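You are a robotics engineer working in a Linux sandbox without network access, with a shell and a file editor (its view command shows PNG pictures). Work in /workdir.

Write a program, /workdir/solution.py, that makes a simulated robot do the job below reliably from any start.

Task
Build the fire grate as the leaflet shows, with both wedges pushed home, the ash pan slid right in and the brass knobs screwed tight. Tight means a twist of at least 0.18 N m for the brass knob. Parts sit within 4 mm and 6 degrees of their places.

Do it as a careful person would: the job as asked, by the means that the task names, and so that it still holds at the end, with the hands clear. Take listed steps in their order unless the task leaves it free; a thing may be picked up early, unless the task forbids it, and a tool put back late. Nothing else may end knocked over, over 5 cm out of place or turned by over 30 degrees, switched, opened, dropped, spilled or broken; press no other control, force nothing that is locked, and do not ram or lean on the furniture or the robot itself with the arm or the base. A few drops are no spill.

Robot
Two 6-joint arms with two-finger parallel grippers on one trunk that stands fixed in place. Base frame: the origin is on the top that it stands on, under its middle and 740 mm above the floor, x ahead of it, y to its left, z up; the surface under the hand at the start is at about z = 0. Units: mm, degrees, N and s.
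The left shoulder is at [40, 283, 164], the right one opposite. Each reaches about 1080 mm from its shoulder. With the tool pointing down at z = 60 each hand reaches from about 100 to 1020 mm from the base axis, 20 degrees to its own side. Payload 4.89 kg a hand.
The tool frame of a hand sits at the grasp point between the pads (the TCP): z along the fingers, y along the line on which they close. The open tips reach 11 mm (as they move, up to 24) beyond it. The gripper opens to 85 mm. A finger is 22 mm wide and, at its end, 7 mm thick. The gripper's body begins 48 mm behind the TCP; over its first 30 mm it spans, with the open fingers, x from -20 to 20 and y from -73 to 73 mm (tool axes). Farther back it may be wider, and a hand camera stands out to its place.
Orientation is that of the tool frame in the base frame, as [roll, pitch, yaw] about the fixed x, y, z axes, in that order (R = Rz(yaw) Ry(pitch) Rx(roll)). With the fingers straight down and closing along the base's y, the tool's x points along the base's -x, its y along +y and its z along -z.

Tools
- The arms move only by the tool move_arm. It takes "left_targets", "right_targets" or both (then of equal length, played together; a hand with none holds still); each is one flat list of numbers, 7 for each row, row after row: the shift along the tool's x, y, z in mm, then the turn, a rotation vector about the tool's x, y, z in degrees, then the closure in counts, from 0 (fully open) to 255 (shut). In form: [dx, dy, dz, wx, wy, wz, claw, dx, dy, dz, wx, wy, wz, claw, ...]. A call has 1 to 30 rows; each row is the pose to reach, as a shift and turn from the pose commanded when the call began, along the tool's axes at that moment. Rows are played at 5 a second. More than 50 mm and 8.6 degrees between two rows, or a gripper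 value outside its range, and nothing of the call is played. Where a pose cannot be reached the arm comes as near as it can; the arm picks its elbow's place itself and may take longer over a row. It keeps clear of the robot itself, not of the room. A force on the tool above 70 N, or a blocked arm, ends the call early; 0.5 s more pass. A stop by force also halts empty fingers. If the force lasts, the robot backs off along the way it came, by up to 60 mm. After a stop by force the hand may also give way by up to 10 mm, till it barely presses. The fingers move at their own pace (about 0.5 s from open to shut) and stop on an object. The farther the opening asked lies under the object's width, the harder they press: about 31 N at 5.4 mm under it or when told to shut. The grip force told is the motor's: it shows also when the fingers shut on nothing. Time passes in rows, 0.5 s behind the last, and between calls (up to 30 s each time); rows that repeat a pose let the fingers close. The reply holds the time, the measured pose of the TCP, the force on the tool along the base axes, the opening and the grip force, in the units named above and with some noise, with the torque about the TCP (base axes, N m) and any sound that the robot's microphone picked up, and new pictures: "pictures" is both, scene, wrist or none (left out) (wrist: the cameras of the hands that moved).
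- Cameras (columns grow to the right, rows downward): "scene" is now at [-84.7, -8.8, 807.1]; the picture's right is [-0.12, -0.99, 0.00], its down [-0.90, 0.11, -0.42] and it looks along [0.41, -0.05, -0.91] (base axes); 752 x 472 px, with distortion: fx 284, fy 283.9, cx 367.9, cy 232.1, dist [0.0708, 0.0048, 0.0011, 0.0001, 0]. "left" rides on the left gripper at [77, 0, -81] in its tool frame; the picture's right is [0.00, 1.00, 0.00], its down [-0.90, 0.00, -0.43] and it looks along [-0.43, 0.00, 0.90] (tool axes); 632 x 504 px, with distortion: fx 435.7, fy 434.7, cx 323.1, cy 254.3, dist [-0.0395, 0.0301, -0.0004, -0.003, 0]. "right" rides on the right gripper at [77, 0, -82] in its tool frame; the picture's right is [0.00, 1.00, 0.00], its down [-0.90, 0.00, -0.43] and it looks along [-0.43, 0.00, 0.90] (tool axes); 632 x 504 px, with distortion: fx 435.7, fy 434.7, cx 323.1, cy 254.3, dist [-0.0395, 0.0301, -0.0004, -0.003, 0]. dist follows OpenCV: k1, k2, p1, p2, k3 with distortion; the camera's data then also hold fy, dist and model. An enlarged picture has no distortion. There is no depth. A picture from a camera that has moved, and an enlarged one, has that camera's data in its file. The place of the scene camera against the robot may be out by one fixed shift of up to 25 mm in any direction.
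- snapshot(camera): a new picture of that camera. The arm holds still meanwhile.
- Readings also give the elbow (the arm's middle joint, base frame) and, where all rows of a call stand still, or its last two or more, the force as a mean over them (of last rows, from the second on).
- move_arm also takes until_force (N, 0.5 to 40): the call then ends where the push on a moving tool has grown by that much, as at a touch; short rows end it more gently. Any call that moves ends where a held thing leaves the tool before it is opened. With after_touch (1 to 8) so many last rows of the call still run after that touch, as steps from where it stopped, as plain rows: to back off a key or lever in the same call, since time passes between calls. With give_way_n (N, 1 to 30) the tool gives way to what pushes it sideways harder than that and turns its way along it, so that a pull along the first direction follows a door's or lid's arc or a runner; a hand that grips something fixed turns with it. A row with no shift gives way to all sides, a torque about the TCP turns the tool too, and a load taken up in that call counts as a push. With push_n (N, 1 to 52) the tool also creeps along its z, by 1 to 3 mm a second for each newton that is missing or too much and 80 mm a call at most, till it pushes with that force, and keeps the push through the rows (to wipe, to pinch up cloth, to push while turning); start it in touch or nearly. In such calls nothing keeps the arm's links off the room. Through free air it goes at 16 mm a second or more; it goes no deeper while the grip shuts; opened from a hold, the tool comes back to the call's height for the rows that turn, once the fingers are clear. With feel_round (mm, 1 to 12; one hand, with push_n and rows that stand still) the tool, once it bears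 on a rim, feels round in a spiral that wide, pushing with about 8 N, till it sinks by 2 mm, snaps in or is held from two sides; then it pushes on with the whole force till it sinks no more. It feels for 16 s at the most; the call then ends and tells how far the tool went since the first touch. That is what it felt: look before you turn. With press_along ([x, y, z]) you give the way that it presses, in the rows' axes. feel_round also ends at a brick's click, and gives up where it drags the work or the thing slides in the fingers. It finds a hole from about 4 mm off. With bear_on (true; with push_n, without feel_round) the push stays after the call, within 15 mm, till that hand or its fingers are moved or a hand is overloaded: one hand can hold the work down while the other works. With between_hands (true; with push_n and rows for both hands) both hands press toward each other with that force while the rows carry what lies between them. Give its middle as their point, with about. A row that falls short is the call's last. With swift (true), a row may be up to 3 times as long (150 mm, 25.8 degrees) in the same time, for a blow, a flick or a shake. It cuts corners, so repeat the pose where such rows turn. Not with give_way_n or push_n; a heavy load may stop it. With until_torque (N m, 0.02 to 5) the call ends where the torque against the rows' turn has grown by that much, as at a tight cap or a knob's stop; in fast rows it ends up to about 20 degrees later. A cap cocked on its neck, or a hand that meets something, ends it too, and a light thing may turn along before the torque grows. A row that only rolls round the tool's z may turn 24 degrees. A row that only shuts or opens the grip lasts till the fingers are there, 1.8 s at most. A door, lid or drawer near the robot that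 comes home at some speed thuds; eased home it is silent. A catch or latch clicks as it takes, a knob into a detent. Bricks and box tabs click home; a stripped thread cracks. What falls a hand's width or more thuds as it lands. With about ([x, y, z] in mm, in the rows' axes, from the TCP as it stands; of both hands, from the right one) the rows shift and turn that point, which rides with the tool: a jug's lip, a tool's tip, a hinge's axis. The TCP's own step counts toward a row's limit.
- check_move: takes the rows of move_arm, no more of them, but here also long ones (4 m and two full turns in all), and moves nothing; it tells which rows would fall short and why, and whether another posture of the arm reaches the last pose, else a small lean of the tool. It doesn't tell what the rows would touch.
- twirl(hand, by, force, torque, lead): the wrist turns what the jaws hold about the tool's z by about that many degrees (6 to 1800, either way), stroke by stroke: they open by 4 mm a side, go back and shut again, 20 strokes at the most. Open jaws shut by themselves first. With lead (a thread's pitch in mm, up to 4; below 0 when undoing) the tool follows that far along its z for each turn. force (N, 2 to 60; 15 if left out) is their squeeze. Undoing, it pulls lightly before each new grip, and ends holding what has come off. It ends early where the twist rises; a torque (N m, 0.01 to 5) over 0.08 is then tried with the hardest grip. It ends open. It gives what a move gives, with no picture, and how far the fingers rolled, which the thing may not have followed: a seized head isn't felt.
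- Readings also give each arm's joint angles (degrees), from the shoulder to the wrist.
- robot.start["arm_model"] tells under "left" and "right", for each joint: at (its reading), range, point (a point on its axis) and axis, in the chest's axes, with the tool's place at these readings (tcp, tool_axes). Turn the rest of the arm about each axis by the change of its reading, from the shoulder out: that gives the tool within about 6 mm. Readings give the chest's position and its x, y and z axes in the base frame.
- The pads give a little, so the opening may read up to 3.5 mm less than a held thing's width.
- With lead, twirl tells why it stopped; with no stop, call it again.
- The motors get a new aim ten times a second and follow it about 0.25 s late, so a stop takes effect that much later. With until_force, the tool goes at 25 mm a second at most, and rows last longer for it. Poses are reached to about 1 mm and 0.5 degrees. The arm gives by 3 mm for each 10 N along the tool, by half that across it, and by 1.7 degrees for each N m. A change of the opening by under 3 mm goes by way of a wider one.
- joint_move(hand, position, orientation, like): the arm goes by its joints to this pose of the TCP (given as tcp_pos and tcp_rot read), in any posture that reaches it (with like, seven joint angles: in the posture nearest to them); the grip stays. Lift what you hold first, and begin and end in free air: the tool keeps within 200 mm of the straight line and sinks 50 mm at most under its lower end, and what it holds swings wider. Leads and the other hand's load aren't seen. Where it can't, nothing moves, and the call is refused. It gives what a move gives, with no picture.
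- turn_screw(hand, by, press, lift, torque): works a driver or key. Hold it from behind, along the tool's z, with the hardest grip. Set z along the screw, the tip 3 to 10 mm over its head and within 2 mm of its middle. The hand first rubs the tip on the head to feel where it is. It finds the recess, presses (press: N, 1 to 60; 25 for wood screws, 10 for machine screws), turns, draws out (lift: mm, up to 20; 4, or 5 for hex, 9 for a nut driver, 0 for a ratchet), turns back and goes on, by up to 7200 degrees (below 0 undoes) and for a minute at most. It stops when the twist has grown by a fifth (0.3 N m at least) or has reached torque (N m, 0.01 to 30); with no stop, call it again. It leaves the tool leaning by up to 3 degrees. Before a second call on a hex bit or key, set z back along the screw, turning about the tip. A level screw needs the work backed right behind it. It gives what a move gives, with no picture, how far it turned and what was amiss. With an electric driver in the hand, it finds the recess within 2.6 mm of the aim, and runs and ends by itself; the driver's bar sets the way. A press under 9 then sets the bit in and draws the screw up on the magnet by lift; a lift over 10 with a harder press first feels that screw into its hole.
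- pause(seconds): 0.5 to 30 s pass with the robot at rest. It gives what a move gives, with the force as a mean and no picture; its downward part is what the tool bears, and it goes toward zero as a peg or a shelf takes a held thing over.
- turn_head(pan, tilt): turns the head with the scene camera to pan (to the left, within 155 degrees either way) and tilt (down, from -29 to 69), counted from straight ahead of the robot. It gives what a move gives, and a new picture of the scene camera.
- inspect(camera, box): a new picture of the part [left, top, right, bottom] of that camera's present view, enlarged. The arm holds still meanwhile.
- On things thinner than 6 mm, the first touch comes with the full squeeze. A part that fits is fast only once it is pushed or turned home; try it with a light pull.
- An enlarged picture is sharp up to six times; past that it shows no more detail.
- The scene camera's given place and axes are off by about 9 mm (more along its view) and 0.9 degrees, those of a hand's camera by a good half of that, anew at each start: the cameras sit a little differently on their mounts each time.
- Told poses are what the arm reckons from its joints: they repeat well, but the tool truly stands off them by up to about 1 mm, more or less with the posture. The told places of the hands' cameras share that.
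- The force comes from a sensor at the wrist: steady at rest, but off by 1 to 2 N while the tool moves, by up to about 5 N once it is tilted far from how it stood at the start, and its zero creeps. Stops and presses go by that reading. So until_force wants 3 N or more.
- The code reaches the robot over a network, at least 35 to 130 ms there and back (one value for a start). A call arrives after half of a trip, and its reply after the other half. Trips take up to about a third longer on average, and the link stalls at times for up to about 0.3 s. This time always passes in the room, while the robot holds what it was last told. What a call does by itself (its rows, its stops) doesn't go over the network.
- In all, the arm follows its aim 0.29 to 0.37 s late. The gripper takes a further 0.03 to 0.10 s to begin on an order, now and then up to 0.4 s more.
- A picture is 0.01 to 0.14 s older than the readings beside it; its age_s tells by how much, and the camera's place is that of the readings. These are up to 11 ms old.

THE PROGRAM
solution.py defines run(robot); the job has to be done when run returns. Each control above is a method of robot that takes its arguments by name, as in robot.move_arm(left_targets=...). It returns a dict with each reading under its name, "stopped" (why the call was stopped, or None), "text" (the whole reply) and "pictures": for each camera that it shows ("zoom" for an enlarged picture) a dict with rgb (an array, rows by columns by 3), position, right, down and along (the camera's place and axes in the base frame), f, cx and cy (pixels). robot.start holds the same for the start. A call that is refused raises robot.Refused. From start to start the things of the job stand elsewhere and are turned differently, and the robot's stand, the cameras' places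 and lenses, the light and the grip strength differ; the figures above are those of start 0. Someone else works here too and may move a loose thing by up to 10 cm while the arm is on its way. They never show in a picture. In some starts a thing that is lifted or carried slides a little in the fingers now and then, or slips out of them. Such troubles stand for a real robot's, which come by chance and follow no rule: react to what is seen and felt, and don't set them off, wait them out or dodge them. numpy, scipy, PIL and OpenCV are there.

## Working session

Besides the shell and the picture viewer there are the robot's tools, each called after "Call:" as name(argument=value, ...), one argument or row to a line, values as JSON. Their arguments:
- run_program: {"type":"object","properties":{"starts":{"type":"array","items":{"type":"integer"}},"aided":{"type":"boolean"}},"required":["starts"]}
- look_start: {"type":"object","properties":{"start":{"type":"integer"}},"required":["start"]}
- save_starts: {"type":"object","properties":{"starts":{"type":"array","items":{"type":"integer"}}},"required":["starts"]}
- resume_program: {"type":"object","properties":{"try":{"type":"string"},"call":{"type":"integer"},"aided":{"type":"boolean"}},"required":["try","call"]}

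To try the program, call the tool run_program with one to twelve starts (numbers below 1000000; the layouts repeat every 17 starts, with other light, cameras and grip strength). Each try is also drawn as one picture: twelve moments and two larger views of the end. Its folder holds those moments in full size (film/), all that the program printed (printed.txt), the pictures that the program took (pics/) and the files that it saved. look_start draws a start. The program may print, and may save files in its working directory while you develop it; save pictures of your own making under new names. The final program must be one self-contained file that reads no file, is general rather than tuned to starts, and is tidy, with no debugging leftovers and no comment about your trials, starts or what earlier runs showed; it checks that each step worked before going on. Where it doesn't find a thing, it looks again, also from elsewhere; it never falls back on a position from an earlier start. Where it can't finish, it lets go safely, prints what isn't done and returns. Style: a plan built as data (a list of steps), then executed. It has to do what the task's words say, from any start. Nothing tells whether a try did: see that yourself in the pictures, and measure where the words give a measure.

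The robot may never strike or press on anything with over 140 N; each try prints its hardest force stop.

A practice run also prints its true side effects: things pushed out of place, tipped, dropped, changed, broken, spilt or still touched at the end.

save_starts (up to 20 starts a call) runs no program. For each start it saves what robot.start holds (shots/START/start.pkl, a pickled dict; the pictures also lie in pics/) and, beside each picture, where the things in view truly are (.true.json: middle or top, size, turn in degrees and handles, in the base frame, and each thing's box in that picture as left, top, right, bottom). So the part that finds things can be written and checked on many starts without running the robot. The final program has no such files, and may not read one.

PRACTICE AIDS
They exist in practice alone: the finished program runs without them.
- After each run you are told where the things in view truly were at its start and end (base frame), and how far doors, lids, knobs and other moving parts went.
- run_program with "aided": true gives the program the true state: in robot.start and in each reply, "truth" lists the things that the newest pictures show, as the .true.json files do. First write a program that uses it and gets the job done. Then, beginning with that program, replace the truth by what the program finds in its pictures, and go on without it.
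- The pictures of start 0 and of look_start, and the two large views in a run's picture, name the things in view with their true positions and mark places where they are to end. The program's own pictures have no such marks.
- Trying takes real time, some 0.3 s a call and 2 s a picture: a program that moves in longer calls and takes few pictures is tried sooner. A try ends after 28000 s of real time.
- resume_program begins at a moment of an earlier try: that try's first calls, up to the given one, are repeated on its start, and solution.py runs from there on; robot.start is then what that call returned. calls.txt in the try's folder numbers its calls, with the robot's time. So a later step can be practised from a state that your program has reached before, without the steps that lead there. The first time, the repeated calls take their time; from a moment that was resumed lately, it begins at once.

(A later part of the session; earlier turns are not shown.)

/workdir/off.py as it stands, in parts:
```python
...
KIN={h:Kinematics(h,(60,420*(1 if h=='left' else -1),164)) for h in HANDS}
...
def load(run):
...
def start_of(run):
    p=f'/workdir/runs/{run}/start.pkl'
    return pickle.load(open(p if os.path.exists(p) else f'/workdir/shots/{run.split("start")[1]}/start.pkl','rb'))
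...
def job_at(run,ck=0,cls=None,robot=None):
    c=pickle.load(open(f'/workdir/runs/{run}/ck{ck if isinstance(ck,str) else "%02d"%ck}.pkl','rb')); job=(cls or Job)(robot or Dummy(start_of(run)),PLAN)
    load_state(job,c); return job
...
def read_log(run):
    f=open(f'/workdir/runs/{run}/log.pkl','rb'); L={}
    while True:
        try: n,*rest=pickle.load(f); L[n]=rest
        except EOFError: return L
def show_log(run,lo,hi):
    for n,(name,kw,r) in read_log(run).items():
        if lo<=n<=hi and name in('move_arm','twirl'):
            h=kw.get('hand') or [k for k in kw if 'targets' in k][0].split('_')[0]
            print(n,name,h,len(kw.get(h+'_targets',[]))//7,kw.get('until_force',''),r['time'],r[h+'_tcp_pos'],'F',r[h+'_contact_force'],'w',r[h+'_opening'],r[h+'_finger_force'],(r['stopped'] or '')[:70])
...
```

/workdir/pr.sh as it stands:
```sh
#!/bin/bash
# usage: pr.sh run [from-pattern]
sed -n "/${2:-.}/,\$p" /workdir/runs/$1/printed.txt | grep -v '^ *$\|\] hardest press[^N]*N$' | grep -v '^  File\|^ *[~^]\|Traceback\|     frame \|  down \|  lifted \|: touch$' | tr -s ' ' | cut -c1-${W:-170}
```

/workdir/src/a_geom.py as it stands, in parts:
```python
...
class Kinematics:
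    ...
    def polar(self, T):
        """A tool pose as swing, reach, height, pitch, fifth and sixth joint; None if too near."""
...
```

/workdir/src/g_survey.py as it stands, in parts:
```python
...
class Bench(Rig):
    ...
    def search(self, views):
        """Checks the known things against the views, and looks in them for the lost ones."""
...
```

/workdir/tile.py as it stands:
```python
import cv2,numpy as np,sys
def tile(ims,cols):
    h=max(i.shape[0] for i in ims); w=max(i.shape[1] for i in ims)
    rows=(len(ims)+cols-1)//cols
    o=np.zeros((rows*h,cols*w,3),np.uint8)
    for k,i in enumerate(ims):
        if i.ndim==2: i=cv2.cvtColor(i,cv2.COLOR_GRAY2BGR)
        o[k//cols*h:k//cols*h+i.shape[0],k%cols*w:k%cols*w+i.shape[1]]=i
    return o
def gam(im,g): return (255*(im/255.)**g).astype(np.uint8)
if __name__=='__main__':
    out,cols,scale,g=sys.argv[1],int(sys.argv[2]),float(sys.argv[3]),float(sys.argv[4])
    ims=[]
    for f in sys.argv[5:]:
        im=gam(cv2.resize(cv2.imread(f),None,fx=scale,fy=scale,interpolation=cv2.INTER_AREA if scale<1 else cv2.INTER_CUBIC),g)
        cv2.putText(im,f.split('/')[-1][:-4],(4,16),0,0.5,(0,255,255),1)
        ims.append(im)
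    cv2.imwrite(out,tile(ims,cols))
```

```bash
cd /workdir && cat src/e_find.py; cat off.py; cat t40.py
```

```text
# ---------------------------------------------------------------------------
# Finding things on the table
# ---------------------------------------------------------------------------

BORNE_OUT, CERTAIN = 0.6, 0.78
CELL = 2.0
CHART_SIZE = (396, 596)
CARGO = {"fireback holder": [("fireback", shift(z=8))], "post holder": [("post", shift(x, 0, 4)) for x in (-29, 29)]}
SCREENS = ("mast", "leaflet")
REVERSIBLE = ("keeper", "plain rail", "twisted rail")
SIDES_UP = [turn(X, 0), turn(X, 90), turn(X, -90), turn(Y, -90), turn(Y, 90), turn(X, 180)]


def with_cargo(body):
    return [body] + [Body(kind, local, body) for kind, local in CARGO.get(body.kind, ())]


def spread_out(points, count):
    chosen, distance = [], np.full(len(points), np.inf)
    while len(chosen) < min(count, len(points)):
        chosen.append(points[distance.argmax()])
        distance = np.minimum(distance, np.linalg.norm(points - chosen[-1], axis=1))
    return np.array(chosen)


@lru_cache(maxsize=None)
def stencil(kind):
    """For a thing that stands upright: its pose, points on its top, and points on the table around it."""
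    group = with_cargo(Body(kind, np.eye(4)))
    corners = np.vstack([carry(b.T, b.shape.corners) for b in group])
    step = 1.0 + 0.012 * group[0].shape.radius
    axes = [np.arange(low, high, step) for low, high in zip(corners.min(0) - (9, 9, 0), corners.max(0) + 9)]
    grid = np.stack(np.meshgrid(*axes[:2], [0.0], indexing="ij"), -1)[:, :, 0]
    for z in np.arange(corners[:, 2].max() - 0.5, 0, -1.5):
        for body in group:
            bare = np.nonzero(grid[..., 2] == 0)
            grid[(*bare, 2)] = z * (body.shape.distance(carry(inv(body.T), grid[bare] + z * Z)) < step / 4)
    covered = grid[..., 2] > 0
    inward, outward = (step * cv2.distanceTransform(np.uint8(m), cv2.DIST_L2, 3) for m in (covered, ~covered))
    top = spread_out(grid[np.abs(inward - 5) < 3.1], 50)
    grid[..., 2] = cv2.dilate(grid[..., 2], np.ones((2 * round(8 / step) + 1,) * 2))
    around = spread_out(grid[np.abs(outward - 6.5) < 1.7], 50)
    centre = np.r_[top[np.linalg.norm(top - top.mean(0), axis=1).argmin(), :2], 0]
    return pose(-centre), top - centre, around - centre


def overlap(body, others):
    points = carry(body.T, body.shape.points[::3])
    return any(np.mean(other.shape.distance(carry(inv(other.T), points)) < 1.0) > 0.12 for other in others)


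def well_seen(sights):
    return sum(s.matches()[1] >= 12 for s in sights) >= 2


def refit(views, group, screens, mm, degrees):
    """Fits the first body of a group, which carries the others, where it stands. Returns the support."""
    scan(sights_of(views, group, screens), sliding(group[0], mm, degrees), 2.5)
    return settle(sights_of(views, group, screens), sliding(group[0], 3, 5))


class Chart:
    """Where, by several views, something other than the bare table or a known body is seen."""

    def __init__(self, views, table, known):
        self.views, self.known, self.maps = views, list(known), []
        self.T = table.T @ shift(*-np.multiply(CHART_SIZE, CELL / 2))
        for view in views:
            free = self.uncovered(view, self.known)
            if free.sum() > 500:
                light = np.log(self.from_above(view, view.image ** 2 / 4 - 8) + 1e-3)
                hue, level = light[..., ::2] - light[..., 1:2], light[..., 1]
                odd_hue = np.linalg.norm(hue - np.median(hue[free], 0), axis=2)
                table_level = np.minimum(np.where(free, level, 0), np.percentile(level[free], 90))
                table_level = cv2.morphologyEx(np.float32(table_level), cv2.MORPH_CLOSE, np.ones((21, 21)))
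                thing = np.maximum(ramp(odd_hue, 0.05, 0.12), ramp(table_level - level, 0.25, 0.6))
                self.maps.append((view, np.float32(np.dstack([thing * free, free]))))

    def from_above(self, view, image):
        L = (inv(view.T) @ self.T)[:3, [0, 1, 3]] * (CELL, CELL, 1)
        return cv2.warpPerspective(image, view.K @ L, CHART_SIZE, flags=cv2.INTER_LINEAR | cv2.WARP_INVERSE_MAP)

    def uncovered(self, view, bodies):
        mask = view.clear.copy()
        for body in [*bodies, *view.grippers]:
            view.paint(mask, body.shape.solids, body.T, 0)
        return self.from_above(view, cv2.erode(mask, np.ones((5, 5)))) > 0

    def layer(self, z):
        """For each cell at a height, the share of views that see something along it."""
        total = np.zeros((*CHART_SIZE[::-1], 2), np.float32)
        for view, chart in self.maps:
            x, y, height = carry(inv(self.T), view.T[:3, 3])
            k = max(0.05, 1 - z / height)
            total += cv2.warpAffine(chart, np.array([[k, 0, (1 - k) * x / CELL], [0, k, (1 - k) * y / CELL]]), CHART_SIZE)
        return np.pad((total[..., 0] + 0.04) / (total[..., 1] + 0.1), 120, constant_values=0.4)

    def guesses(self, kind, count):
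        """The poses at which a thing's stencil suits the chart best, with their scores."""
        layer = lru_cache(maxsize=None)(self.layer)
        rest, top, around = stencil(kind)
        width, points, found = layer(0).shape[1], np.r_[top, around], []
        weights = np.r_[np.full(len(top), 1 / len(top)), np.full(len(around), -0.7 / len(around))]
        heights = 5 * np.rint(points[:, 2] / 5)
        anchors = np.flatnonzero(layer(heights[np.abs(top[:, :2]).sum(1).argmin()]) > 0.45)
        best, best_yaw = np.zeros(len(anchors)), np.zeros(len(anchors))
        for yaw in np.arange(0, 360, 450 / SHAPES[kind].radius):
            offsets = np.rint(carry(turn(Z, yaw), points)[:, :2] / CELL).astype(int) @ (1, width)
            score = sum(w * layer(z).take(anchors + o) for w, z, o in zip(weights, heights, offsets))
            best_yaw[score > best] = yaw
            best = np.maximum(best, score)
        places = CELL * (np.c_[anchors % width, anchors // width] - 120)
        while len(found) < count and best.max(initial=0) > 0.35:
            i = best.argmax()
            found.append((float(best[i]), self.T @ flat(*places[i], best_yaw[i]) @ rest))
            best[np.linalg.norm(places - places[i], axis=1) < 20] = 0
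        return found

    def find(self, kind, wanted):
        """Up to `wanted` things of a kind that are not yet known, each followed by what it carries."""
        trials, sure = [], {}
        for score, T in self.guesses(kind, 6 * wanted + 6):
            group = with_cargo(Body(kind, T))
            better = [body for body in sure if sure[body] > score + 0.12]
            if len(better) < wanted and len(trials) < 3 * wanted + 6 and not overlap(group[0], self.known + better):
                share = refit(self.views, group, self.known + group, 8, 12)
                trials.append((share + score / 2, share, group))
                if share > CERTAIN and not overlap(group[0], sure):
                    sure[group[0]] = score
        found = []
        for merit, share, group in sorted(trials, key=lambda trial: -trial[0]):
            if share > BORNE_OUT and len(found) < wanted and not overlap(group[0], self.known):
                found.append(group)
                self.known += group
        print('   find', kind, [(round(s, 2), round(2 * (m - s), 2)) for m, s, g in trials if g in found], 'not', max([(round(s, 2), round(2 * (m - s), 2)) for m, s, g in trials if not overlap(g[0], self.known)], default=0))  #DBG
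        for view, chart in self.maps:
            chart *= self.uncovered(view, sum(found, []))[..., None]
        return sum(found, [])


def near_brass(view):
    warmth = np.log(view.image[..., 0] / view.image[..., 2])
    return cv2.dilate(np.uint8(warmth > np.median(warmth) + 0.15), np.ones((7, 7)))


def at_rest(part):
    """Tidies the measured pose of a part: the right way up if both ways are alike, and level if it nearly is."""
    T = part.T
    if T[2, 2] < 0 and part.kind in REVERSIBLE:
        T = T @ shift(z=2 * part.shape.middle[2]) @ turn(X, 180)
    if T[2, 2] > math.cos(2.5 / part.shape.radius) and abs(T[2, 3]) < 3:
        T = flat(*part.middle[:2], heading(T[:3, 0])) @ shift(*-part.shape.middle[:2])
    part.put(T)
    part.put(shift(z=max(0, -part.lowest)) @ T)
    return part


class Clues:
    """The edges in some views that no known body explains, and the points in space at which they meet."""

    def __init__(self, views, table, known, brass=False):
        self.views, self.known, self.brass = views, list(known), brass
        self.maps = [self.unexplained(view, table) for view in views]
        grid = carry(table.T, np.mgrid[-396:400:8, -596:600:8, 6:170:10].reshape(3, -1).T)
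        near, seen = np.zeros((2, len(grid)))
        for view, maps in zip(views, self.maps):
            local = carry(inv(view.T), grid)
            distance = maps.min(0)[view.cells(view.pixels(local))]
            seen += distance < UNSEEN
            near += (distance < UNSEEN) & (distance * local[:, 2] < 6 * view.focal[0])
        share = near / (seen + 1)
        self.points, self.weights = grid[share > 0.55], share[share > 0.55] ** 8

    def unexplained(self, view, table):
        """Edge maps of what is not known, in which what lies behind known bodies counts as unseen."""
        mask, covered = np.zeros((2, *view.clear.shape), np.uint8)
        view.paint(mask, [box(x, x + 99, y, y + 99, 0, 0) for x in range(-396, 396, 99) for y in range(-594, 594, 99)],
                   table.T, 1)
        for body in [*view.grippers, *(body for body in self.known if body.kind in SCREENS)]:
            view.paint(mask, body.shape.solids, body.T, 0)
        mask = cv2.erode(mask & view.clear, np.ones((9, 9)))
        for body in self.known:
            view.paint(covered, body.shape.solids, body.T, 1)
            sight = Sight(view, body, self.known, most=3000)
            ends = [view.pixels(carry(sight.L, sight.points + mm * sight.tangents)) for mm in (-2, 2)]
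            if len(sight.points):
                cv2.polylines(mask, np.stack(ends, 1).round().astype(np.int32), False, 0, 5)
        maps = view.edge_maps((mask & near_brass(view) if self.brass else mask) > 0)
        return np.where((covered >= mask) & (maps > 3), UNSEEN, maps)

    def spots(self, count):
        """The places at which most is unexplained."""
        weights, found = self.weights.copy(), []
        centres = self.points[np.argsort(-weights)[:3000:6]]
        around = cdist(centres, self.points)
        while len(found) < count and weights.any():
            best = ((around < 40) @ weights).argmax()
            found.append(centres[best])
            weights[around[best] < 160] = 0
        return found

    def guess(self, shape, side_up, rng, count=12000):
        """The pose with about that side up in which a shape explains the clues best."""
        probe = cdist(spread_out(shape.points, 40), shape.points).argmin(1)
        points, tangents = shape.points[probe] - shape.middle, shape.tangents[probe]

        def score(R, t, tolerance):
            t[:, 2] = np.maximum(t[:, 2], -(R[:, 2] @ points.T).min(1))
            return sum(view.fitness(maps, R, t, points, tangents, tolerance, unseen=0.22)
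                       for view, maps in zip(self.views, self.maps))

        tilts = rng.normal(size=(count, 2)) * rng.choice([2, 12, 25], (count, 1))
        R = Rotation.from_euler("xyz", np.c_[tilts, rng.uniform(0, 360, count)], degrees=True).as_matrix() @ side_up[:3, :3]
        t = rng.choice(self.points, count, p=self.weights / self.weights.sum())
        t -= np.einsum("nij,nj->ni", R, rng.choice(points, count))
        t[::2, 2] = 0
        scores = np.concatenate([score(R[i:i + 1000], t[i:i + 1000], 8) for i in range(0, count, 1000)])
        for keep, tolerance in ((80, 7), (60, 6), (40, 5), (30, 4), (20, 3), (10, 2.5), (5, 2), (3, 2)):
            best = np.repeat(np.argsort(-scores)[:keep], 1200 // keep)
            steps = rng.normal(size=(keep, 1200 // keep, 6)) * tolerance * rng.uniform(0.2, 0.9, (keep, 1200 // keep, 1))
            steps[:, 0] = 0
            steps = steps.reshape(-1, 6) / np.r_[1, 1, 1, np.sqrt(shape.half @ shape.half - shape.half ** 2)]
            R, t = R[best] @ Rotation.from_rotvec(steps[:, 3:]).as_matrix(), t[best] + steps[:, :3]
            scores = score(R, t, tolerance).reshape(keep, -1)
            scores = np.where(scores == scores.max(1, keepdims=True), scores, 0).ravel()
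        return pose(t[scores.argmax()], R[scores.argmax()]) @ pose(-shape.middle)

    def freshness(self, sights):
        """The share of a body's outline that lies on unexplained edges."""
        hits = sum(s.view.fitness(self.maps[self.views.index(s.view)], s.body.T[None, :3, :3], s.body.T[None, :3, 3],
                                  s.points[s.outline], s.tangents[s.outline], 2, unseen=0)[0] for s in sights)
        return hits / (sum(s.matches()[1] for s in sights) + 4)

    def merit(self, body):
        """Fits a body, and tells how well the views bear it out; 0 if they don't, or if nothing carries it."""
        scan(sights_of(self.views, [body], self.known), floating(body, 3, 250 / body.shape.radius), 2)
        for _ in range(3):
            sights = sights_of(self.views, [body], self.known)
            share = settle(sights, floating(body, 3, 10)) + 0.2 * self.brass
        fresh = self.freshness(sights) + 0.1 * self.brass
        rest = min(body.lowest, *(separation(body, other, 9) for other in self.known))
        return (share + fresh) * (well_seen(sights) and share > 0.71 and fresh > 0.48 and abs(rest) < 4.5)

    def find(self, lost):
        """A part like the lost one, in any pose, or None."""
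        rng = np.random.default_rng(0)
        for _ in range(3):
            poses = [lost.T] + [self.guess(lost.shape, side_up, rng) for side_up in SIDES_UP if self.weights.any()]
            merits = {body: self.merit(body) for body in (Body(lost.kind, T) for T in poses)}
            best = max(merits, key=merits.get)
            if merits[best]:
                print('   found', lost.kind, round(merits[best], 2), best.middle, best.T[2, :3])  #DBG
                return at_rest(best)
            self.weights[cdist(self.points, [body.middle for body in merits]).min(1) < 35] = 0
        print('   not found', lost.kind)  #DBG
        return None
import pickle,sys,time,glob,os
for f in sorted(glob.glob('/workdir/src/[a-w]_*.py')): exec(compile(open(f).read(),f,'exec'))
from tile import tile,gam
np.set_printoptions(suppress=True,precision=2,linewidth=170)
M0=twist([77,0,-81,-20,-20,88.38])
KIN={h:Kinematics(h,(60,420*(1 if h=='left' else -1),164)) for h in HANDS}
def told(p):
    u,_,w=np.linalg.svd(np.c_[p['right'],p['down'],p['along']]); return pose(p['position'],u@w)
def load(run):
    L=pickle.load(open(f'/workdir/runs/{run}/log.pkl','rb'))
    mounts={h:Body('mount',M0.copy()) for h in HANDS}; mounts['scene']=Body('mount',told(L[0]['pic']))
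    st=pickle.load(open(f'/workdir/shots/{run.split("start")[1]}/start.pkl','rb'))
    V=[]
    for l in L:
        both=l.get('both') or {h:pose(st[h+'_tcp_pos'])@DOWN for h in HANDS}
        balls=np.vstack([KIN[h].balls(KIN[h].joints(both[h]),both[h]) for h in HANDS])
        gs=[Body('gripper',both[h]) for h in HANDS]
        for g in gs: g.shape=gripper_shape(85)
        tool=np.eye(4) if l['cam']=='scene' else pose(l['tcp'][:3,3],told(l['pic'])[:3,:3]@M0[:3,:3].T)
        v=View(l['pic'],tool,mounts[l['cam']],balls,gs); v.tag=l['tag']; v.cam=l['cam']; v.told=told(l['pic']); V.append(v)
    return V,mounts
def draw(v,bodies,g=.7,screens=None):
    im=gam(v.rgb[...,::-1],g).copy(); m=v.clear.copy()
    for b in v.grippers: v.paint(m,b.shape.solids,b.T,0)
    im[cv2.morphologyEx(m,cv2.MORPH_GRADIENT,np.ones((2,2)))>0]=(255,0,255)
    for s in sights_of([v],bodies,bodies if screens is None else screens):
        uv,_,_,ok=s.project()
        for q,o in zip(uv[ok],s.outline[ok]): cv2.circle(im,tuple(int(round(a*16)) for a in q),14,(0,0,255) if o else (0,255,0),-1,cv2.LINE_AA,4)
    return im
def xyy(T): return np.r_[T[:2,3],heading(T[:3,0])]
def loadcal(s):
    V,M=load(f'006_start{s}'); m,F=pickle.load(open('/workdir/cal.pkl','rb'))[s]
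    for k in M: M[k].local=m[k]
    return V,M,Body('frame',F)
def ray(v,u,w): return v.T[:3,3],unit(v.T[:3,:3]@np.r_[((u,w)-v.centre)/v.focal,1])
def tri(*o):
    A=np.zeros((3,3));b=np.zeros(3)
    for n,u,w in o:
        c,d=ray(n,u,w); P=np.eye(3)-np.outer(d,d); A+=P; b+=P@c
    return np.linalg.solve(A,b)
def on(v,u,w,ax=2,val=0):
    c,d=ray(v,u,w); return c+d*(val-c[ax])/d[ax]
import json
class Dummy:
    class Refused(Exception): pass
    def __init__(s,start): s.start=start
def start_of(run):
    p=f'/workdir/runs/{run}/start.pkl'
    return pickle.load(open(p if os.path.exists(p) else f'/workdir/shots/{run.split("start")[1]}/start.pkl','rb'))
def pic(path):
    d=json.load(open(path[:-4]+'.json')); d['rgb']=cv2.imread(path)[...,::-1].copy(); return d
def pic_views(job,run,lo,hi):
    V=[]
    for f in sorted(glob.glob(f'/workdir/runs/{run}/pics/*.png'))[3:][lo:hi]:
        p=pic(f); cam=f.split('_')[-1][:-4]
        for a in job.arms: a.local=camera_pose(p)@inv(a.nominal_mount) if a.hand==cam else a.stands[0].gripper.T
        V.append(job.view(p,{a.hand:a for a in job.arms}.get(cam))); V[-1].cam=cam
    return V
RESUME,LAST=None,99
exec(compile(open('/workdir/src/y_dev.py').read(),'y_dev','exec')); np.set_printoptions(precision=1)
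def job_at(run,ck=0,cls=None,robot=None):
    c=pickle.load(open(f'/workdir/runs/{run}/ck{ck if isinstance(ck,str) else "%02d"%ck}.pkl','rb')); job=(cls or Job)(robot or Dummy(start_of(run)),PLAN)
    load_state(job,c); return job
def why(self,p,other,ignore=()):
    if p.q is None: return 'reach'
    balls,dots,whole=p.balls,np.vstack(p.dots),p.whole; moving=balls[BALL_LINKS>0]; m=np.minimum(p.q-JOINT_LOW,JOINT_HIGH-p.q)
    r={'joint%d'%m.argmin():5*(m.min()-2),'wall':self.wall-(whole[6:,1]+whole[6:,3]).max()-LINK_MARGIN,'table':(moving[:,2]-moving[:,3]).min()-LINK_MARGIN,
       'wrist':ball_gap(dots,balls[BALL_LINKS<6])-LINK_MARGIN,'own':ball_gap(np.r_[p.dots[0],balls[BALL_LINKS>4]],balls[BALL_LINKS<3])-OWN_ARM_MARGIN,'other':ball_gap(whole,other)-OTHER_ARM_MARGIN}
    for i,b in enumerate(self.bodies):
        if b not in ignore and b.on not in self.arms:
            r[b.kind+str(i)]=min(separation(x,b,30) for x in p.bodies); l=carry(inv(b.T),moving[:,:3])
            r['link-'+b.kind+str(i)]=(np.maximum(b.shape.distance(l),np.linalg.norm((np.abs(l-b.shape.middle)-b.shape.half).clip(0),axis=1))-moving[:,3]).min()-LINK_MARGIN
    k=min(r,key=r.get); return '%s:%.0f'%(k,r[k])
def load_views(d):
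    V=[]
    for png,f,c,clear,T,gs in d:
        G=[Body('gripper',g) for g,o in gs]
        for g,(_,o) in zip(G,gs): g.shape=gripper_shape(round(o))
        v=View(dict(rgb=cv2.imdecode(png,1),f=f[0],fy=f[1],cx=c[0],cy=c[1]),T,Body('mount',np.eye(4)),[],G); v.clear=np.unpackbits(clear).reshape(v.clear.shape); V.append(v)
    return V
def read_log(run):
    f=open(f'/workdir/runs/{run}/log.pkl','rb'); L={}
    while True:
        try: n,*rest=pickle.load(f); L[n]=rest
        except EOFError: return L
def show_log(run,lo,hi):
    for n,(name,kw,r) in read_log(run).items():
        if lo<=n<=hi and name in('move_arm','twirl'):
            h=kw.get('hand') or [k for k in kw if 'targets' in k][0].split('_')[0]
            print(n,name,h,len(kw.get(h+'_targets',[]))//7,kw.get('until_force',''),r['time'],r[h+'_tcp_pos'],'F',r[h+'_contact_force'],'w',r[h+'_opening'],r[h+'_finger_force'],(r['stopped'] or '')[:70])
def at_call(job,L,n):
    for a in job.arms: a.read(L[n][2]); a.aim=a.T; a.jaws=float(a.opening)
from off import *
run=sys.argv[1]
for n in map(int,sys.argv[2:]):
    d=pickle.load(open(f'runs/{run}/drop{n}.pkl','rb')); V=load_views(d['views']); B=[Body(k,T) for k,T in d['bodies']]; tab=Body('table',d['table'])
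    t=time.time(); b=Clues(V,tab,B,d['kind']=='knob').find(Body(d['kind'],shift(300,0,100)))
    if b:
        for k in ('wedge','knob'): Clues(V,tab,B+[b],k=='knob').find(Body(k,shift(300,0,100)))
```

```bash
cd /workdir && cat src/x8.py t45.py t46.py; cat sim.py
```

```text
def experiment(job):
    rng = np.random.default_rng(0); out = []
    for a in job.arms: job.park(a)
    for a in job.arms:
        job.set_jaws(a, 30)
        for n in range(260):
            cx, cy = [(60, 420), (60, -420), (0, 0)][n % 3]
            ang = math.radians(rng.uniform(-100, 100) if cy == 0 else rng.uniform(-30, 100) * -np.sign(cy)); d = np.array([math.cos(ang), math.sin(ang), 0])
            R = turn(Z, math.degrees(ang) + rng.uniform(-70, 70)) @ turn(Y, rng.choice([0, 0, 15, 30, 45])) @ turn(Z, rng.uniform(0, 360)) @ DOWN
            z = rng.choice([28, 28, 60, 100])
            P = [pose(np.array([cx, cy, z]) + r * d) @ R for r in np.arange(320, 60, -12.)]
            P = [T for T in P if a.kinematics.joints(T) is not None]
            if len(P) < 6: continue
            c0, c1 = a.kinematics.polar(a.aim), a.kinematics.polar(P[0])
            P = [a.kinematics.from_polar(c) for c in np.linspace(c0, c1, 9)[1:-1]] + P
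            rows = [float(v) for T in P for v in (*untwist(inv(a.aim) @ T), 165)]
            try: text = job.robot.r.check_move(**{a.hand + '_targets': rows})['text']
            except Exception as e: text = 'REFUSED ' + str(e)
            out.append((a.hand, P, a.other.T, text))
        job.set_jaws(a, OPEN)
    pickle.dump(out, open('probes.pkl', 'wb'))
    for o in out[:6]: print(o[3][:420])
from off import *
import re
D=pickle.load(open('runs/016_start4/probes.pkl','rb')); job=job_at('015_start4',0); job.bodies=[job.bodies[0]]; job.wall=1e4
A={a.hand:a for a in job.arms}; E=[]; OK=[]
for hand,P,oT,text in D:
    a=A[hand]; m=re.search(r'\(row (\d+): ([^;]*); short by ([\d.]+) mm and ([\d.]+)',text); k=int(m[1])-1 if m else len(P)
    other=Posture(a.other,oT,85)
    OK+=[(a,T,other) for T in P[7:k]]
    if m and k>0 and 'joint' not in m[2]:
        d=gap(P[k-1],P[k])[0]; T=between(P[k-1],P[k],np.clip(1-float(m[3])/d,-.4,1)); E.append((a,T,other,m[2][-9:],k))
pickle.dump(([(a.hand,T,o.gripper.T,w,k) for a,T,o,w,k in E],[(a.hand,T,o.gripper.T) for a,T,o in OK]),open('probe_pts.pkl','wb'))
if __name__=='__main__':
  R={}
  for a,T,o,w,k in E:
    p=Posture(a,T,30); s=why(job,p,o.whole)
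    if s!='reach': R.setdefault((w,s.split(':')[0]),[]).append(int(s.split(':')[1]))
  for k,v in sorted(R.items()): print(k,len(v),np.percentile(v,[0,25,50,75,90,100]))
from off import *
E,OK=pickle.load(open('probe_pts.pkl','rb')); job=job_at('015_start4',0); job.bodies=[job.bodies[0]]; job.wall=1e4; A={a.hand:a for a in job.arms}
L=read_log('015_start4'); ex=[]
for n,h in ((189,'right'),(210,'right'),(211,'right'),(231,'right'),(520,'left'),(544,'left'),(568,'left'),(595,'left')):
    at_call(job,L,n); ex.append((h,A[h].T,A[h].other.T,'LOG',n))
nm=lambda p,i:'link%d'%BALL_LINKS[i] if i<len(BALL_LINKS) else 'grip%s'%carry(inv(p.gripper.T),p.whole[i,:3]).round()
for h,T,oT,w,k in E+ex:
    a=A[h]; p=Posture(a,T,30); o=Posture(a.other,oT,85); s=why(job,p,o.whole)
    if s!='reach' and int(s.split(':')[1])>4:
        D=cdist(p.whole[:,:3],o.whole[:,:3])-p.whole[:,3:]-o.whole[:,3]; i,j=np.unravel_index(D.argmin(),D.shape)
        m=SHAPES['mast'].distance(p.balls[:,:3])-p.balls[:,3]
        print(h[0],w,k,s,T[:3,3].round(),T[:3,2],nm(p,i),nm(o,j),'q',p.q.round()[:5],'mast %.0f L%d'%(m.min(),BALL_LINKS[m.argmin()]))
"""Kinematic dry run of the planner: python3 sim.py [-v] run..."""
from off import *
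import traceback
VERB='-v' in sys.argv
class Dry(Job):
    rows=0; calls=0
    def note(s,*a): pass
    say=dump=refit_part=search_around=note
    def tell(s,m):
        s.moves.append('%s%s%.0f'%(m.part.kind[:2],m.arm.hand[0].upper(),m.cost))
        if VERB: Rig.tell(s,m)
    def call(s,name,**kw): return dict(stopped='tight',text='torque asked for')
    def play(s,arm,poses,**o):
        s.rows+=len(poses); s.calls+=1; arm.local=arm.aim=poses[-1]
        arm.opening=np.array(float(arm.jaws or getattr(arm,'width',0))); return dict(stopped=None,text='')
    def grip(s,m):
        m.arm.width=m.grasp.width; super().grip(m)
    def release(s,arm): super().release(arm); arm.width=0
    def snap(s,*a): return None
    zoom=measure_grip=close_views=snap
    def lean_of_posts(s,*a): return np.eye(4)
    def watch(s,*a): super().watch(*a); s.moves[-1]+='' if s.watcher else '!'
    def let_go(s,arm,on=None):
        if on: arm.held.put(s.frame.T@s.step.goal,on); s.release(arm)
        else: super().let_go(arm)
    def touch(s,arm,goal,f,step=3):
        if step==4: goal=raised(goal,3)
        return super().touch(arm,goal,f,step)
    def measure_seat(s,arm,step,part): return np.array([WEDGE_BITE,0,0])
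def go(run,job=None,first=0,last=99):
    job=job or job_at(run,0,Dry); job.moves=[]; t=time.time()
    for st in PLAN[first:last]:
        job.step=st
        try: job.perform(st)
        except Exception as e:
            job.moves.append('FAIL %s: %r @%s'%(st.name,e,'/'.join('%s:%d'%(f.name,f.lineno) for f in traceback.extract_tb(e.__traceback__)[1:]))); break
    print(run,'%.0fs rows %d'%(time.time()-t,job.rows),*job.moves,flush=True); return job
if __name__=='__main__':
    for run in sys.argv[1:]:
        if run!='-v': go(run)
```

View /workdir/start0/pics/000_scene.png

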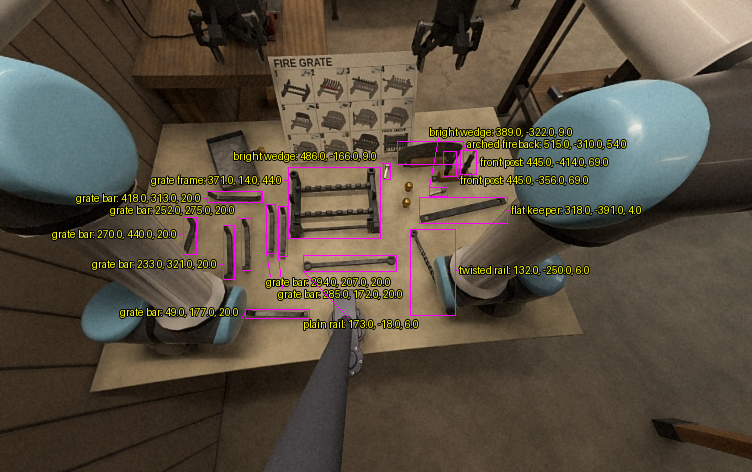

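```bash
cd /workdir && python3 t45.py; python3 t46.py | cut -c1-170 | head -70; python3 - <<'E'
import pickle,re,collections
D=pickle.load(open('runs/016_start4/probes.pkl','rb'))
print(collections.Counter(m[1] for d in D for m in [re.search(r'\(row \d+: ([^;]*); short',d[3])] if m))
E
```

```text
("ot's body", 'joint2') 12 [-8.  -8.  -7.  -7.  -6.1 -1. ]
("ot's body", 'joint5') 1 [5. 5. 5. 5. 5. 5.]
("ot's body", 'link-mast0') 11 [-32.  -19.5 -16.  -14.5  -5.   -3. ]
("ot's body", 'mast0') 66 [-23.  -18.  -15.   -8.2  -4.   30. ]
("ot's body", 'other') 14 [-22.    0.8   5.    6.    9.1  14. ]
("ot's body", 'own') 100 [-43.  -20.5 -13.   -8.   -4.8   3. ]
('other arm', 'mast0') 1 [30. 30. 30. 30. 30. 30.]
('other arm', 'other') 151 [-59.  -24.  -18.   -8.5   0.   20. ]
l ot's body 25 other:6 [ 159. -358.   28.] [-0.5 -0.2 -0.9] grip[-11. -22.  24.] link0 q [ 64.  48.  73. 119.  60.] mast 76 L2
l ot's body 24 other:5 [ 188. -428.   28.] [-0.4 -0.6 -0.7] grip[ 18.  52. -28.] link0 q [ 62.  54.  78. 158.  52.] mast 72 L2
l ot's body 10 joint5:5 [127. 304.  60.] [-0.5  0.5 -0.7] link6 link1 q [ 27. -10. 146.  93. 105.] mast 105 L6
l ot's body 23 other:5 [ 175. -353.   28.] [-0.3 -0.  -1. ] grip[-21. -67. -78.] link1 q [ 67.  50.  65. 109.  76.] mast 60 L2
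l ot's body 7 mast0:30 [243. 287.  45.] [-0.7 -0.1 -0.7] link1 link1 q [ -4.   1. 139.  97.  87.] mast 156 L1
l ot's body 24 other:10 [ 173. -359.   60.] [-0.7  0.  -0.7] grip[  8. -28.  18.] link0 q [61. 57. 50. 81. 52.] mast 76 L2
l other arm 7 other:6 [ 192. -261.   79.] [ 0.  0. -1.] grip[ -56.  -22. -110.] link1 q [ 68.  34.  85. 120.  90.] mast 90 L3
l ot's body 25 other:5 [ 167. -372.   28.] [-0.7 -0.1 -0.7] grip[11. 22. 24.] link0 q [61. 56. 59. 97. 48.] mast 77 L2
r other arm 7 mast0:30 [195. 259. 116.] [-0.2 -0.  -1. ] grip[-56.  -6. -84.] link2 q [ 63.  34.  78. 105.  78.] mast 100 L3
r ot's body 24 other:7 [179. 383.  60.] [-0.3  0.6 -0.7] grip[  8. -28.  18.] link0 q [ 61.  46.  89. 162.  53.] mast 88 L2
r other arm 6 other:20 [200. 252.  86.] [-0.1 -0.2 -1. ] grip[-56.  -6. -84.] link1 q [ 66.  38.  75. 101.  89.] mast 83 L3
r ot's body 24 other:14 [168. 347.  28.] [-0.7 -0.1 -0.7] grip[-11.  18.  24.] link0 q [62. 62. 44. 74. 57.] mast 64 L2
r ot's body 25 other:6 [174. 400.  28.] [-0.7  0.2 -0.7] grip[11. 15. 24.] link0 q [61. 59. 56. 99. 47.] mast 73 L2
r LOG 189 other:25 [154. 304.  78.] [-0.5 -0.  -0.9] grip[-18. -52. -28.] link0 q [64. 44. 70. 98. 64.] mast 86 L2
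r LOG 210 other:30 [154. 304.  62.] [-0.7 -0.  -0.7] grip[ 8. 29. 18.] link0 q [60. 49. 66. 87. 53.] mast 86 L2
r LOG 211 other:11 [126. 303.  35.] [-0.7 -0.  -0.7] grip[ 18.  52. -28.] link0 q [62. 49. 70. 92. 52.] mast 78 L2
r LOG 231 mast0:30 [153. 303.  72.] [-0.7 -0.  -0.7] grip[-11. -22.  24.] link0 q [60. 48. 66. 86. 53.] mast 87 L2
l LOG 520 other:15 [ 180. -328.   77.] [ 0.  -0.3 -1. ] grip[ 20.  60. -46.] link0 q [ 69.  37.  86. 138.  86.] mast 75 L3
l LOG 544 other:13 [ 179. -329.   81.] [ 0.  -0.3 -1. ] grip[-20. -65. -58.] link0 q [ 69.  37.  86. 137.  86.] mast 76 L3
l LOG 568 other:15 [ 180. -328.   78.] [ 0.  -0.3 -1. ] grip[ 20.  59. -46.] link0 q [ 69.  37.  86. 137.  86.] mast 75 L3
l LOG 595 other:16 [ 179. -332.   80.] [ 0.  -0.5 -0.9] grip[ 21.  67. -78.] link1 q [ 68.  36.  96. 161.  81.] mast 80 L5
Counter({"the arm would meet the robot's body": 204, 'the arm would meet the other arm': 152, 'joint 6 at its end (1 is at the shoulder)': 49})
```

```bash
cd /workdir && python3 - <<'E'
from off import *
L=read_log('015_start4')
job=job_at('015_start4',0)
for n,h in ((189,'right'),(210,'right'),(211,'right'),(231,'right'),(520,'left'),(544,'left'),(595,'left')):
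    name,kw,r=L[n]; rows=np.array(kw[h+'_targets']).reshape(-1,7)
    m=n-1
    while 'left_tcp_pos' not in L[m][2]: m-=1
    print(n,len(rows),rows[-1].round(),'from',L[m][2][h+'_tcp_pos'],'to',r[h+'_tcp_pos'],'w',r[h+'_opening'],r[h+'_tcp_rot'],[l[:200] for l in r['text'].split('\n') if 'row' in l])
print(start_of('015_start4')['arm_model']['left'])
E
```

```text
189 5 [  1.  -2.  29.   0.  -0.   0. 178.] from [160.5, 303.6, 90.8] to [153.5, 304.4, 78.0] w 25.2 [179.7, 29.8, 2.0] ["right hand out of reach, approached as far as the arm can: row 3 (row 3: the arm would meet the robot's body; short by 10.0 mm and 0.0 degrees)"]
210 5 [ -4.  -0.  33.  -0.  -0.  -0. 178.] from [170.0, 304.7, 82.2] to [153.9, 303.9, 61.6] w 25.2 [179.6, -44.9, -177.6] ["right hand out of reach, approached as far as the arm can: row 4 (row 4: the arm would meet the robot's body; short by 7.0 mm and 0.0 degrees)"]
211 10 [ -0.  -0.  49.   0.   0.   0. 178.] from [153.9, 303.9, 61.6] to [126.3, 303.3, 34.9] w 25.2 [-179.9, -45.0, -178.3] ["right hand out of reach, approached as far as the arm can: row 9 (row 9: the arm would meet the robot's body; short by 6.0 mm and 0.0 degrees)"]
231 5 [ -1.  -1.  34.  -0.   0.   0. 205.] from [160.7, 303.6, 79.8] to [153.2, 303.4, 71.9] w 16.4 [-179.8, 45.0, 2.1] ["right hand out of reach, approached as far as the arm can: row 2 (row 2: the arm would meet the robot's body; short by 9.0 mm and 0.0 degrees)"]
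520 5 [ -2.   0.  33.  -0.   0.   0. 180.] from [179.8, -323.5, 100.7] to [180.3, -328.0, 77.1] w 25.2 [179.8, -15.2, -84.8] ["left hand out of reach, approached as far as the arm can: row 3 (row 3: the arm would meet the robot's body; short by 5.0 mm and 0.0 degrees)"]
544 5 [ -0.   1.  36.  -0.   0.   0. 180.] from [178.5, -321.6, 102.9] to [179.2, -328.6, 81.4] w 24.8 [-179.8, 15.1, 95.3] ["left hand out of reach, approached as far as the arm can: row 3 (row 3: the arm would meet the robot's body; short by 8.0 mm and 0.0 degrees)"]
595 5 [ -2.  -2.  36.   0.  -0.  -0. 180.] from [178.4, -323.6, 96.8] to [179.4, -332.4, 80.5] w 25.2 [179.8, -30.0, -84.9] ["left hand out of reach, approached as far as the arm can: row 3 (row 3: the arm would meet the robot's body; short by 13.0 mm and 0.0 degrees)"]
{'at': [20.23, 11.37, 0.0, 83.63, 94.99, 90.01, 20.2], 'range': [[-170.0, 170.0], [-95.0, 112.0], [0.0, 0.0], [2.0, 164.0], [-66.0, 273.0], [-170.0, 170.0], [-175.0, 175.0]], 'point': [[60.0, 420.0, 0.0], [12.3, 290.5, 0.0], [12.3, 290.5, 0.0], [136.2, 384.5, 416.7], [502.6, 249.5, 382.5], [458.7, 130.3, 382.5], [552.5, 95.7, 282.5]], 'axis': [[0.0, 0.0, -1.0], [0.3457, 0.9383, 0.0], [0.0, 0.0, 0.0], [0.3457, 0.9383, 0.0], [-0.3457, -0.9383, 0.0], [0.9383, -0.3457, -0.0002], [0.0002, -0.0002, 1.0]], 'slides': [False, False, False, False, False, False, False], 'tcp': [552.5, 95.8, 140.5], 'tool_axes': [[-1.0, 0.0004, 0.0002], [0.0004, 1.0, 0.0002], [-0.0002, 0.0002, -1.0]]}
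```

```bash
cd /workdir && python3 - <<'E'
from off import *
import re
L=read_log('015_start3')
for n in (538,539):
    name,kw,r=L[n]; print(n,name,list(kw),r['left_joint angles'],r['right_joint angles'],[l[:200] for l in r['text'].split('\n') if 'row' in l])
D=pickle.load(open('runs/016_start4/probes.pkl','rb')); Q=[]
for hand,P,oT,text in D:
    m=re.search(r'\(row (\d+): joint 6',text)
    if m:
        k=int(m[1])-1; q=[KIN[hand].polar(T)[4:] for T in P[max(k-1,0):k+1]]; Q.append(np.r_[k,q[0],q[-1]])
print(np.array(Q).round()[:16])
E
./pr.sh 015_start0 'CK 12 ' | head -14;  ./pr.sh 015_start14 'CK 12 ' | head -8; ./pr.sh 015_start3 'CK 12 ' | head -8;  ./pr.sh 015_start4 'CK 12 ' | head -8
```

```text
538 move_arm ['right_targets'] [39.7, 31.9, 0.0, 93.4, 133.9, 47.5, -152.9] [-31.0, -22.0, 0.0, 153.2, 130.3, 47.0, -167.0] []
539 move_arm ['right_targets'] [39.7, 31.9, 0.0, 93.4, 134.0, 47.5, -152.9] [-37.4, -31.2, 0.0, 150.0, 111.9, 47.4, -175.5] ['right hand out of reach, approached as far as the arm can: row 3 (row 3: joint 6 at its end (1 is at the shoulder); short by 17.0 mm and 0.0 degrees)']
[[   6.   69. -131.   66. -153.]
 [   7.  104. -152.  106. -174.]
 [   5.   99. -109.  101. -131.]
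 [   6.   99. -126.  100. -148.]
 [   7.   99. -137.  100. -157.]
 [   6.   94. -127.   95. -148.]
 [   7.   92. -138.   92. -157.]
 [  10.   76.  174.   77. -174.]
 [   6.   79. -119.   77. -139.]
 [  13.   76.  174.   75. -175.]
 [   6.   90. -128.   90. -149.]
 [  10.   61.  174.   62. -175.]
 [   7.   72. -106.   69. -121.]
 [   7.   56. -143.   52. -164.]
 [   7.   90. -143.   90. -163.]
 [   6.   90. -131.   90. -153.]]
CK 12 fireback call 426 t 834.6 cpu 55
 move fireback [ 516. -311. 8.] right at [ 0. 0. 88.6] z [ 0. 0. -1.] open 27 cost 1.1
 look 429 0.97 [-0.7 -0.6 0. 0. 0. -0.1]
 [433] hardest press of base, trunk or arm so far: 67 N stopped in row 7 (right hand): the held thing left the tool; the commanded pose is now the measured one
Trouble: the right arm ended 0 mm short (stopped in row 7 (right hand): the held thing left the tool; the commanded pose is now the measured one)
 @ 433 perform/set_in/lower/fetch/pick_up/take/follow 
CK 12_433 fireback call 433 t 850.6 cpu 55
 not found fireback
 not found fireback
 not found fireback
 not found fireback
 found fireback 1.68 [359.6 5.4 23.6] [ 0. -0.8 0.5]
Trouble: no hand can bring the fireback to its place
 @ 559 perform/set_in/lower/fetch 
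CK 12 fireback call 396 t 736.2 cpu 47
 move fireback [ 515. -261. 8.] right at [ 0. 0. 88.6] z [ 0. 0. -1.] open 27 cost 0.8
 look 398 0.94 [-1. 0.2 0. 0. 0. -0.6]
 [402] stopped in row 7 (right hand): the held thing left the tool; the commanded pose is now the measured one
Trouble: the right arm ended 0 mm short (stopped in row 7 (right hand): the held thing left the tool; the commanded pose is now the measured one)
 @ 402 perform/set_in/lower/fetch/pick_up/take/follow 
CK 12_402 fireback call 402 t 746.6 cpu 47
 doubt twisted rail [ 153. -167. 6.] 0.95 3.4
CK 12 fireback call 341 t 604.9 cpu 44
 move fireback [ 517. -361. 8.] right at [ 0. 0. 88.6] z [ 0. 0. -1.] open 27 cost 0.8
 look 343 0.94 [-0.9 -0.3 0. 0. 0. -0.4]
 grip 353 [0.93, 0.88] [-0. 0.4 -0.2 -0.2 -0.1 0.2]
 in 356 [ 0.3 0. -0.7 0.1 -0. -0.2] F [-0.1 0.3 -1. ] M [-29. 4. -2.] w 5.7
 seat 362 0.91 [-0.4 -0.1 0.3 0.1 0. 0.1]
CK 13 ash pan in call 364 t 643.0 cpu 45
 move pan [535. 273. 0.] left at [ 0. -73.3 28.6] z [ 0. 0. -1.] open 36 cost 1.2
CK 12 fireback call 391 t 803.2 cpu 56
 move fireback [ 515. -360. 8.] right at [ 0. 0. 88.6] z [ 0. 0. -1.] open 27 cost 0.9
 look 394 0.97 [ 0.6 -0.6 0. 0. 0. -0. ]
 grip 403 [0.56, 0.82] [-1.3 -0.3 6.1 -0.2 0.5 -0.4]
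 in 406 [-0.7 0.7 -0.7 -0.1 0.1 0. ] F [-1.1 0.5 -4. ] M [ 2. -24. -3.] w 5.6
 seat 412 0.89 [-0.4 0.4 0.8 -0.1 0.3 -0.1]
CK 13 ash pan in call 413 t 847.2 cpu 58
 move pan [500. 303. 0.] left at [ 0. -73.3 28.6] z [ 0. 0. -1.] open 36 cost 1.1
```

```bash
cd /workdir && python3 - <<'E'
from off import *
show_log('015_start0',430,436); show_log('015_start14',399,405); show_log('015_start4',395,400)
E
ls runs/015_start4/o040[0-9]* runs/015_start3/o035*; python3 - <<'E'
import cv2,numpy as np
a=cv2.imread('/workdir/runs/015_start4/o0403_grip.jpg'); b=cv2.imread('/workdir/runs/015_start3/o0353_grip.jpg')
cv2.imwrite('/workdir/v/a.png',np.vstack([a[:472,632:],b[:472,632:]]))
E
```

```text
430 move_arm right 5  844.2 [515.0, -310.5, 138.3] F [0.7, 0.0, -0.4] w 27.2 0.0 
431 move_arm right 9 6 846.7 [515.0, -310.5, 96.7] F [2.1, 1.0, -0.4] w 27.2 0.1 
432 move_arm right 2  848.3 [515.0, -310.5, 96.7] F [1.3, 0.9, -0.7] w 5.6 30.4 
433 move_arm right 7  850.6 [515.2, -310.5, 156.6] F [0.6, -0.3, -1.2] w 0.0 23.9 stopped in row 7 (right hand): the held thing left the tool; the comma
434 move_arm right 2  851.8 [515.2, -310.5, 156.6] F [0.2, -0.2, -1.1] w 0.0 23.6 
435 move_arm right 15  855.6 [514.3, -270.0, 331.8] F [0.5, -0.3, -0.5] w 0.0 23.9 
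436 move_arm right 2  857.4 [514.3, -270.0, 331.6] F [0.6, 0.1, -0.8] w 85.2 0.0 
399 move_arm right 5  740.4 [515.8, -258.9, 138.4] F [0.2, -0.7, 0.6] w 27.4 0.0 
400 move_arm right 9 6 742.9 [516.1, -258.9, 97.4] F [0.5, -1.3, 1.0] w 27.4 0.1 
401 move_arm right 2  744.2 [516.0, -258.9, 97.3] F [-0.9, -1.0, 1.4] w 5.7 37.1 
402 move_arm right 7  746.6 [516.0, -259.3, 157.4] F [0.1, -0.4, 0.4] w 0.0 28.3 stopped in row 7 (right hand): the held thing left the tool; the comma
403 move_arm right 2  747.8 [516.0, -259.3, 157.3] F [0.0, -0.4, 0.5] w 0.0 28.1 
404 move_arm right 15  751.5 [514.9, -269.6, 332.3] F [-0.4, -0.2, 0.3] w 0.0 28.2 
405 move_arm right 2  753.2 [515.0, -269.6, 332.2] F [0.4, -0.2, 0.6] w 85.1 0.1 
395 move_arm right 5  814.6 [514.3, -360.1, 139.0] F [-0.5, -0.1, 0.3] w 27.2 0.0 
396 move_arm right 9 6 817.2 [514.2, -360.5, 96.7] F [-0.1, 0.0, -0.4] w 27.2 0.0 
397 move_arm right 2  818.6 [514.2, -360.4, 96.5] F [-0.7, 0.4, 0.0] w 5.6 40.6 
398 move_arm right 7  820.8 [513.7, -360.4, 156.6] F [-1.0, -0.2, -4.7] w 5.6 41.0 
399 move_arm right 18  825.3 [308.0, 26.7, 191.8] F [-0.7, 0.9, -4.8] w 5.6 41.0 
400 move_arm left 18  829.8 [368.4, 185.2, 279.4] F [-0.2, -0.9, -0.6] w 85.2 0.2 
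runs/015_start3/o0353_grip.jpg
runs/015_start4/o0403_grip.jpg
```

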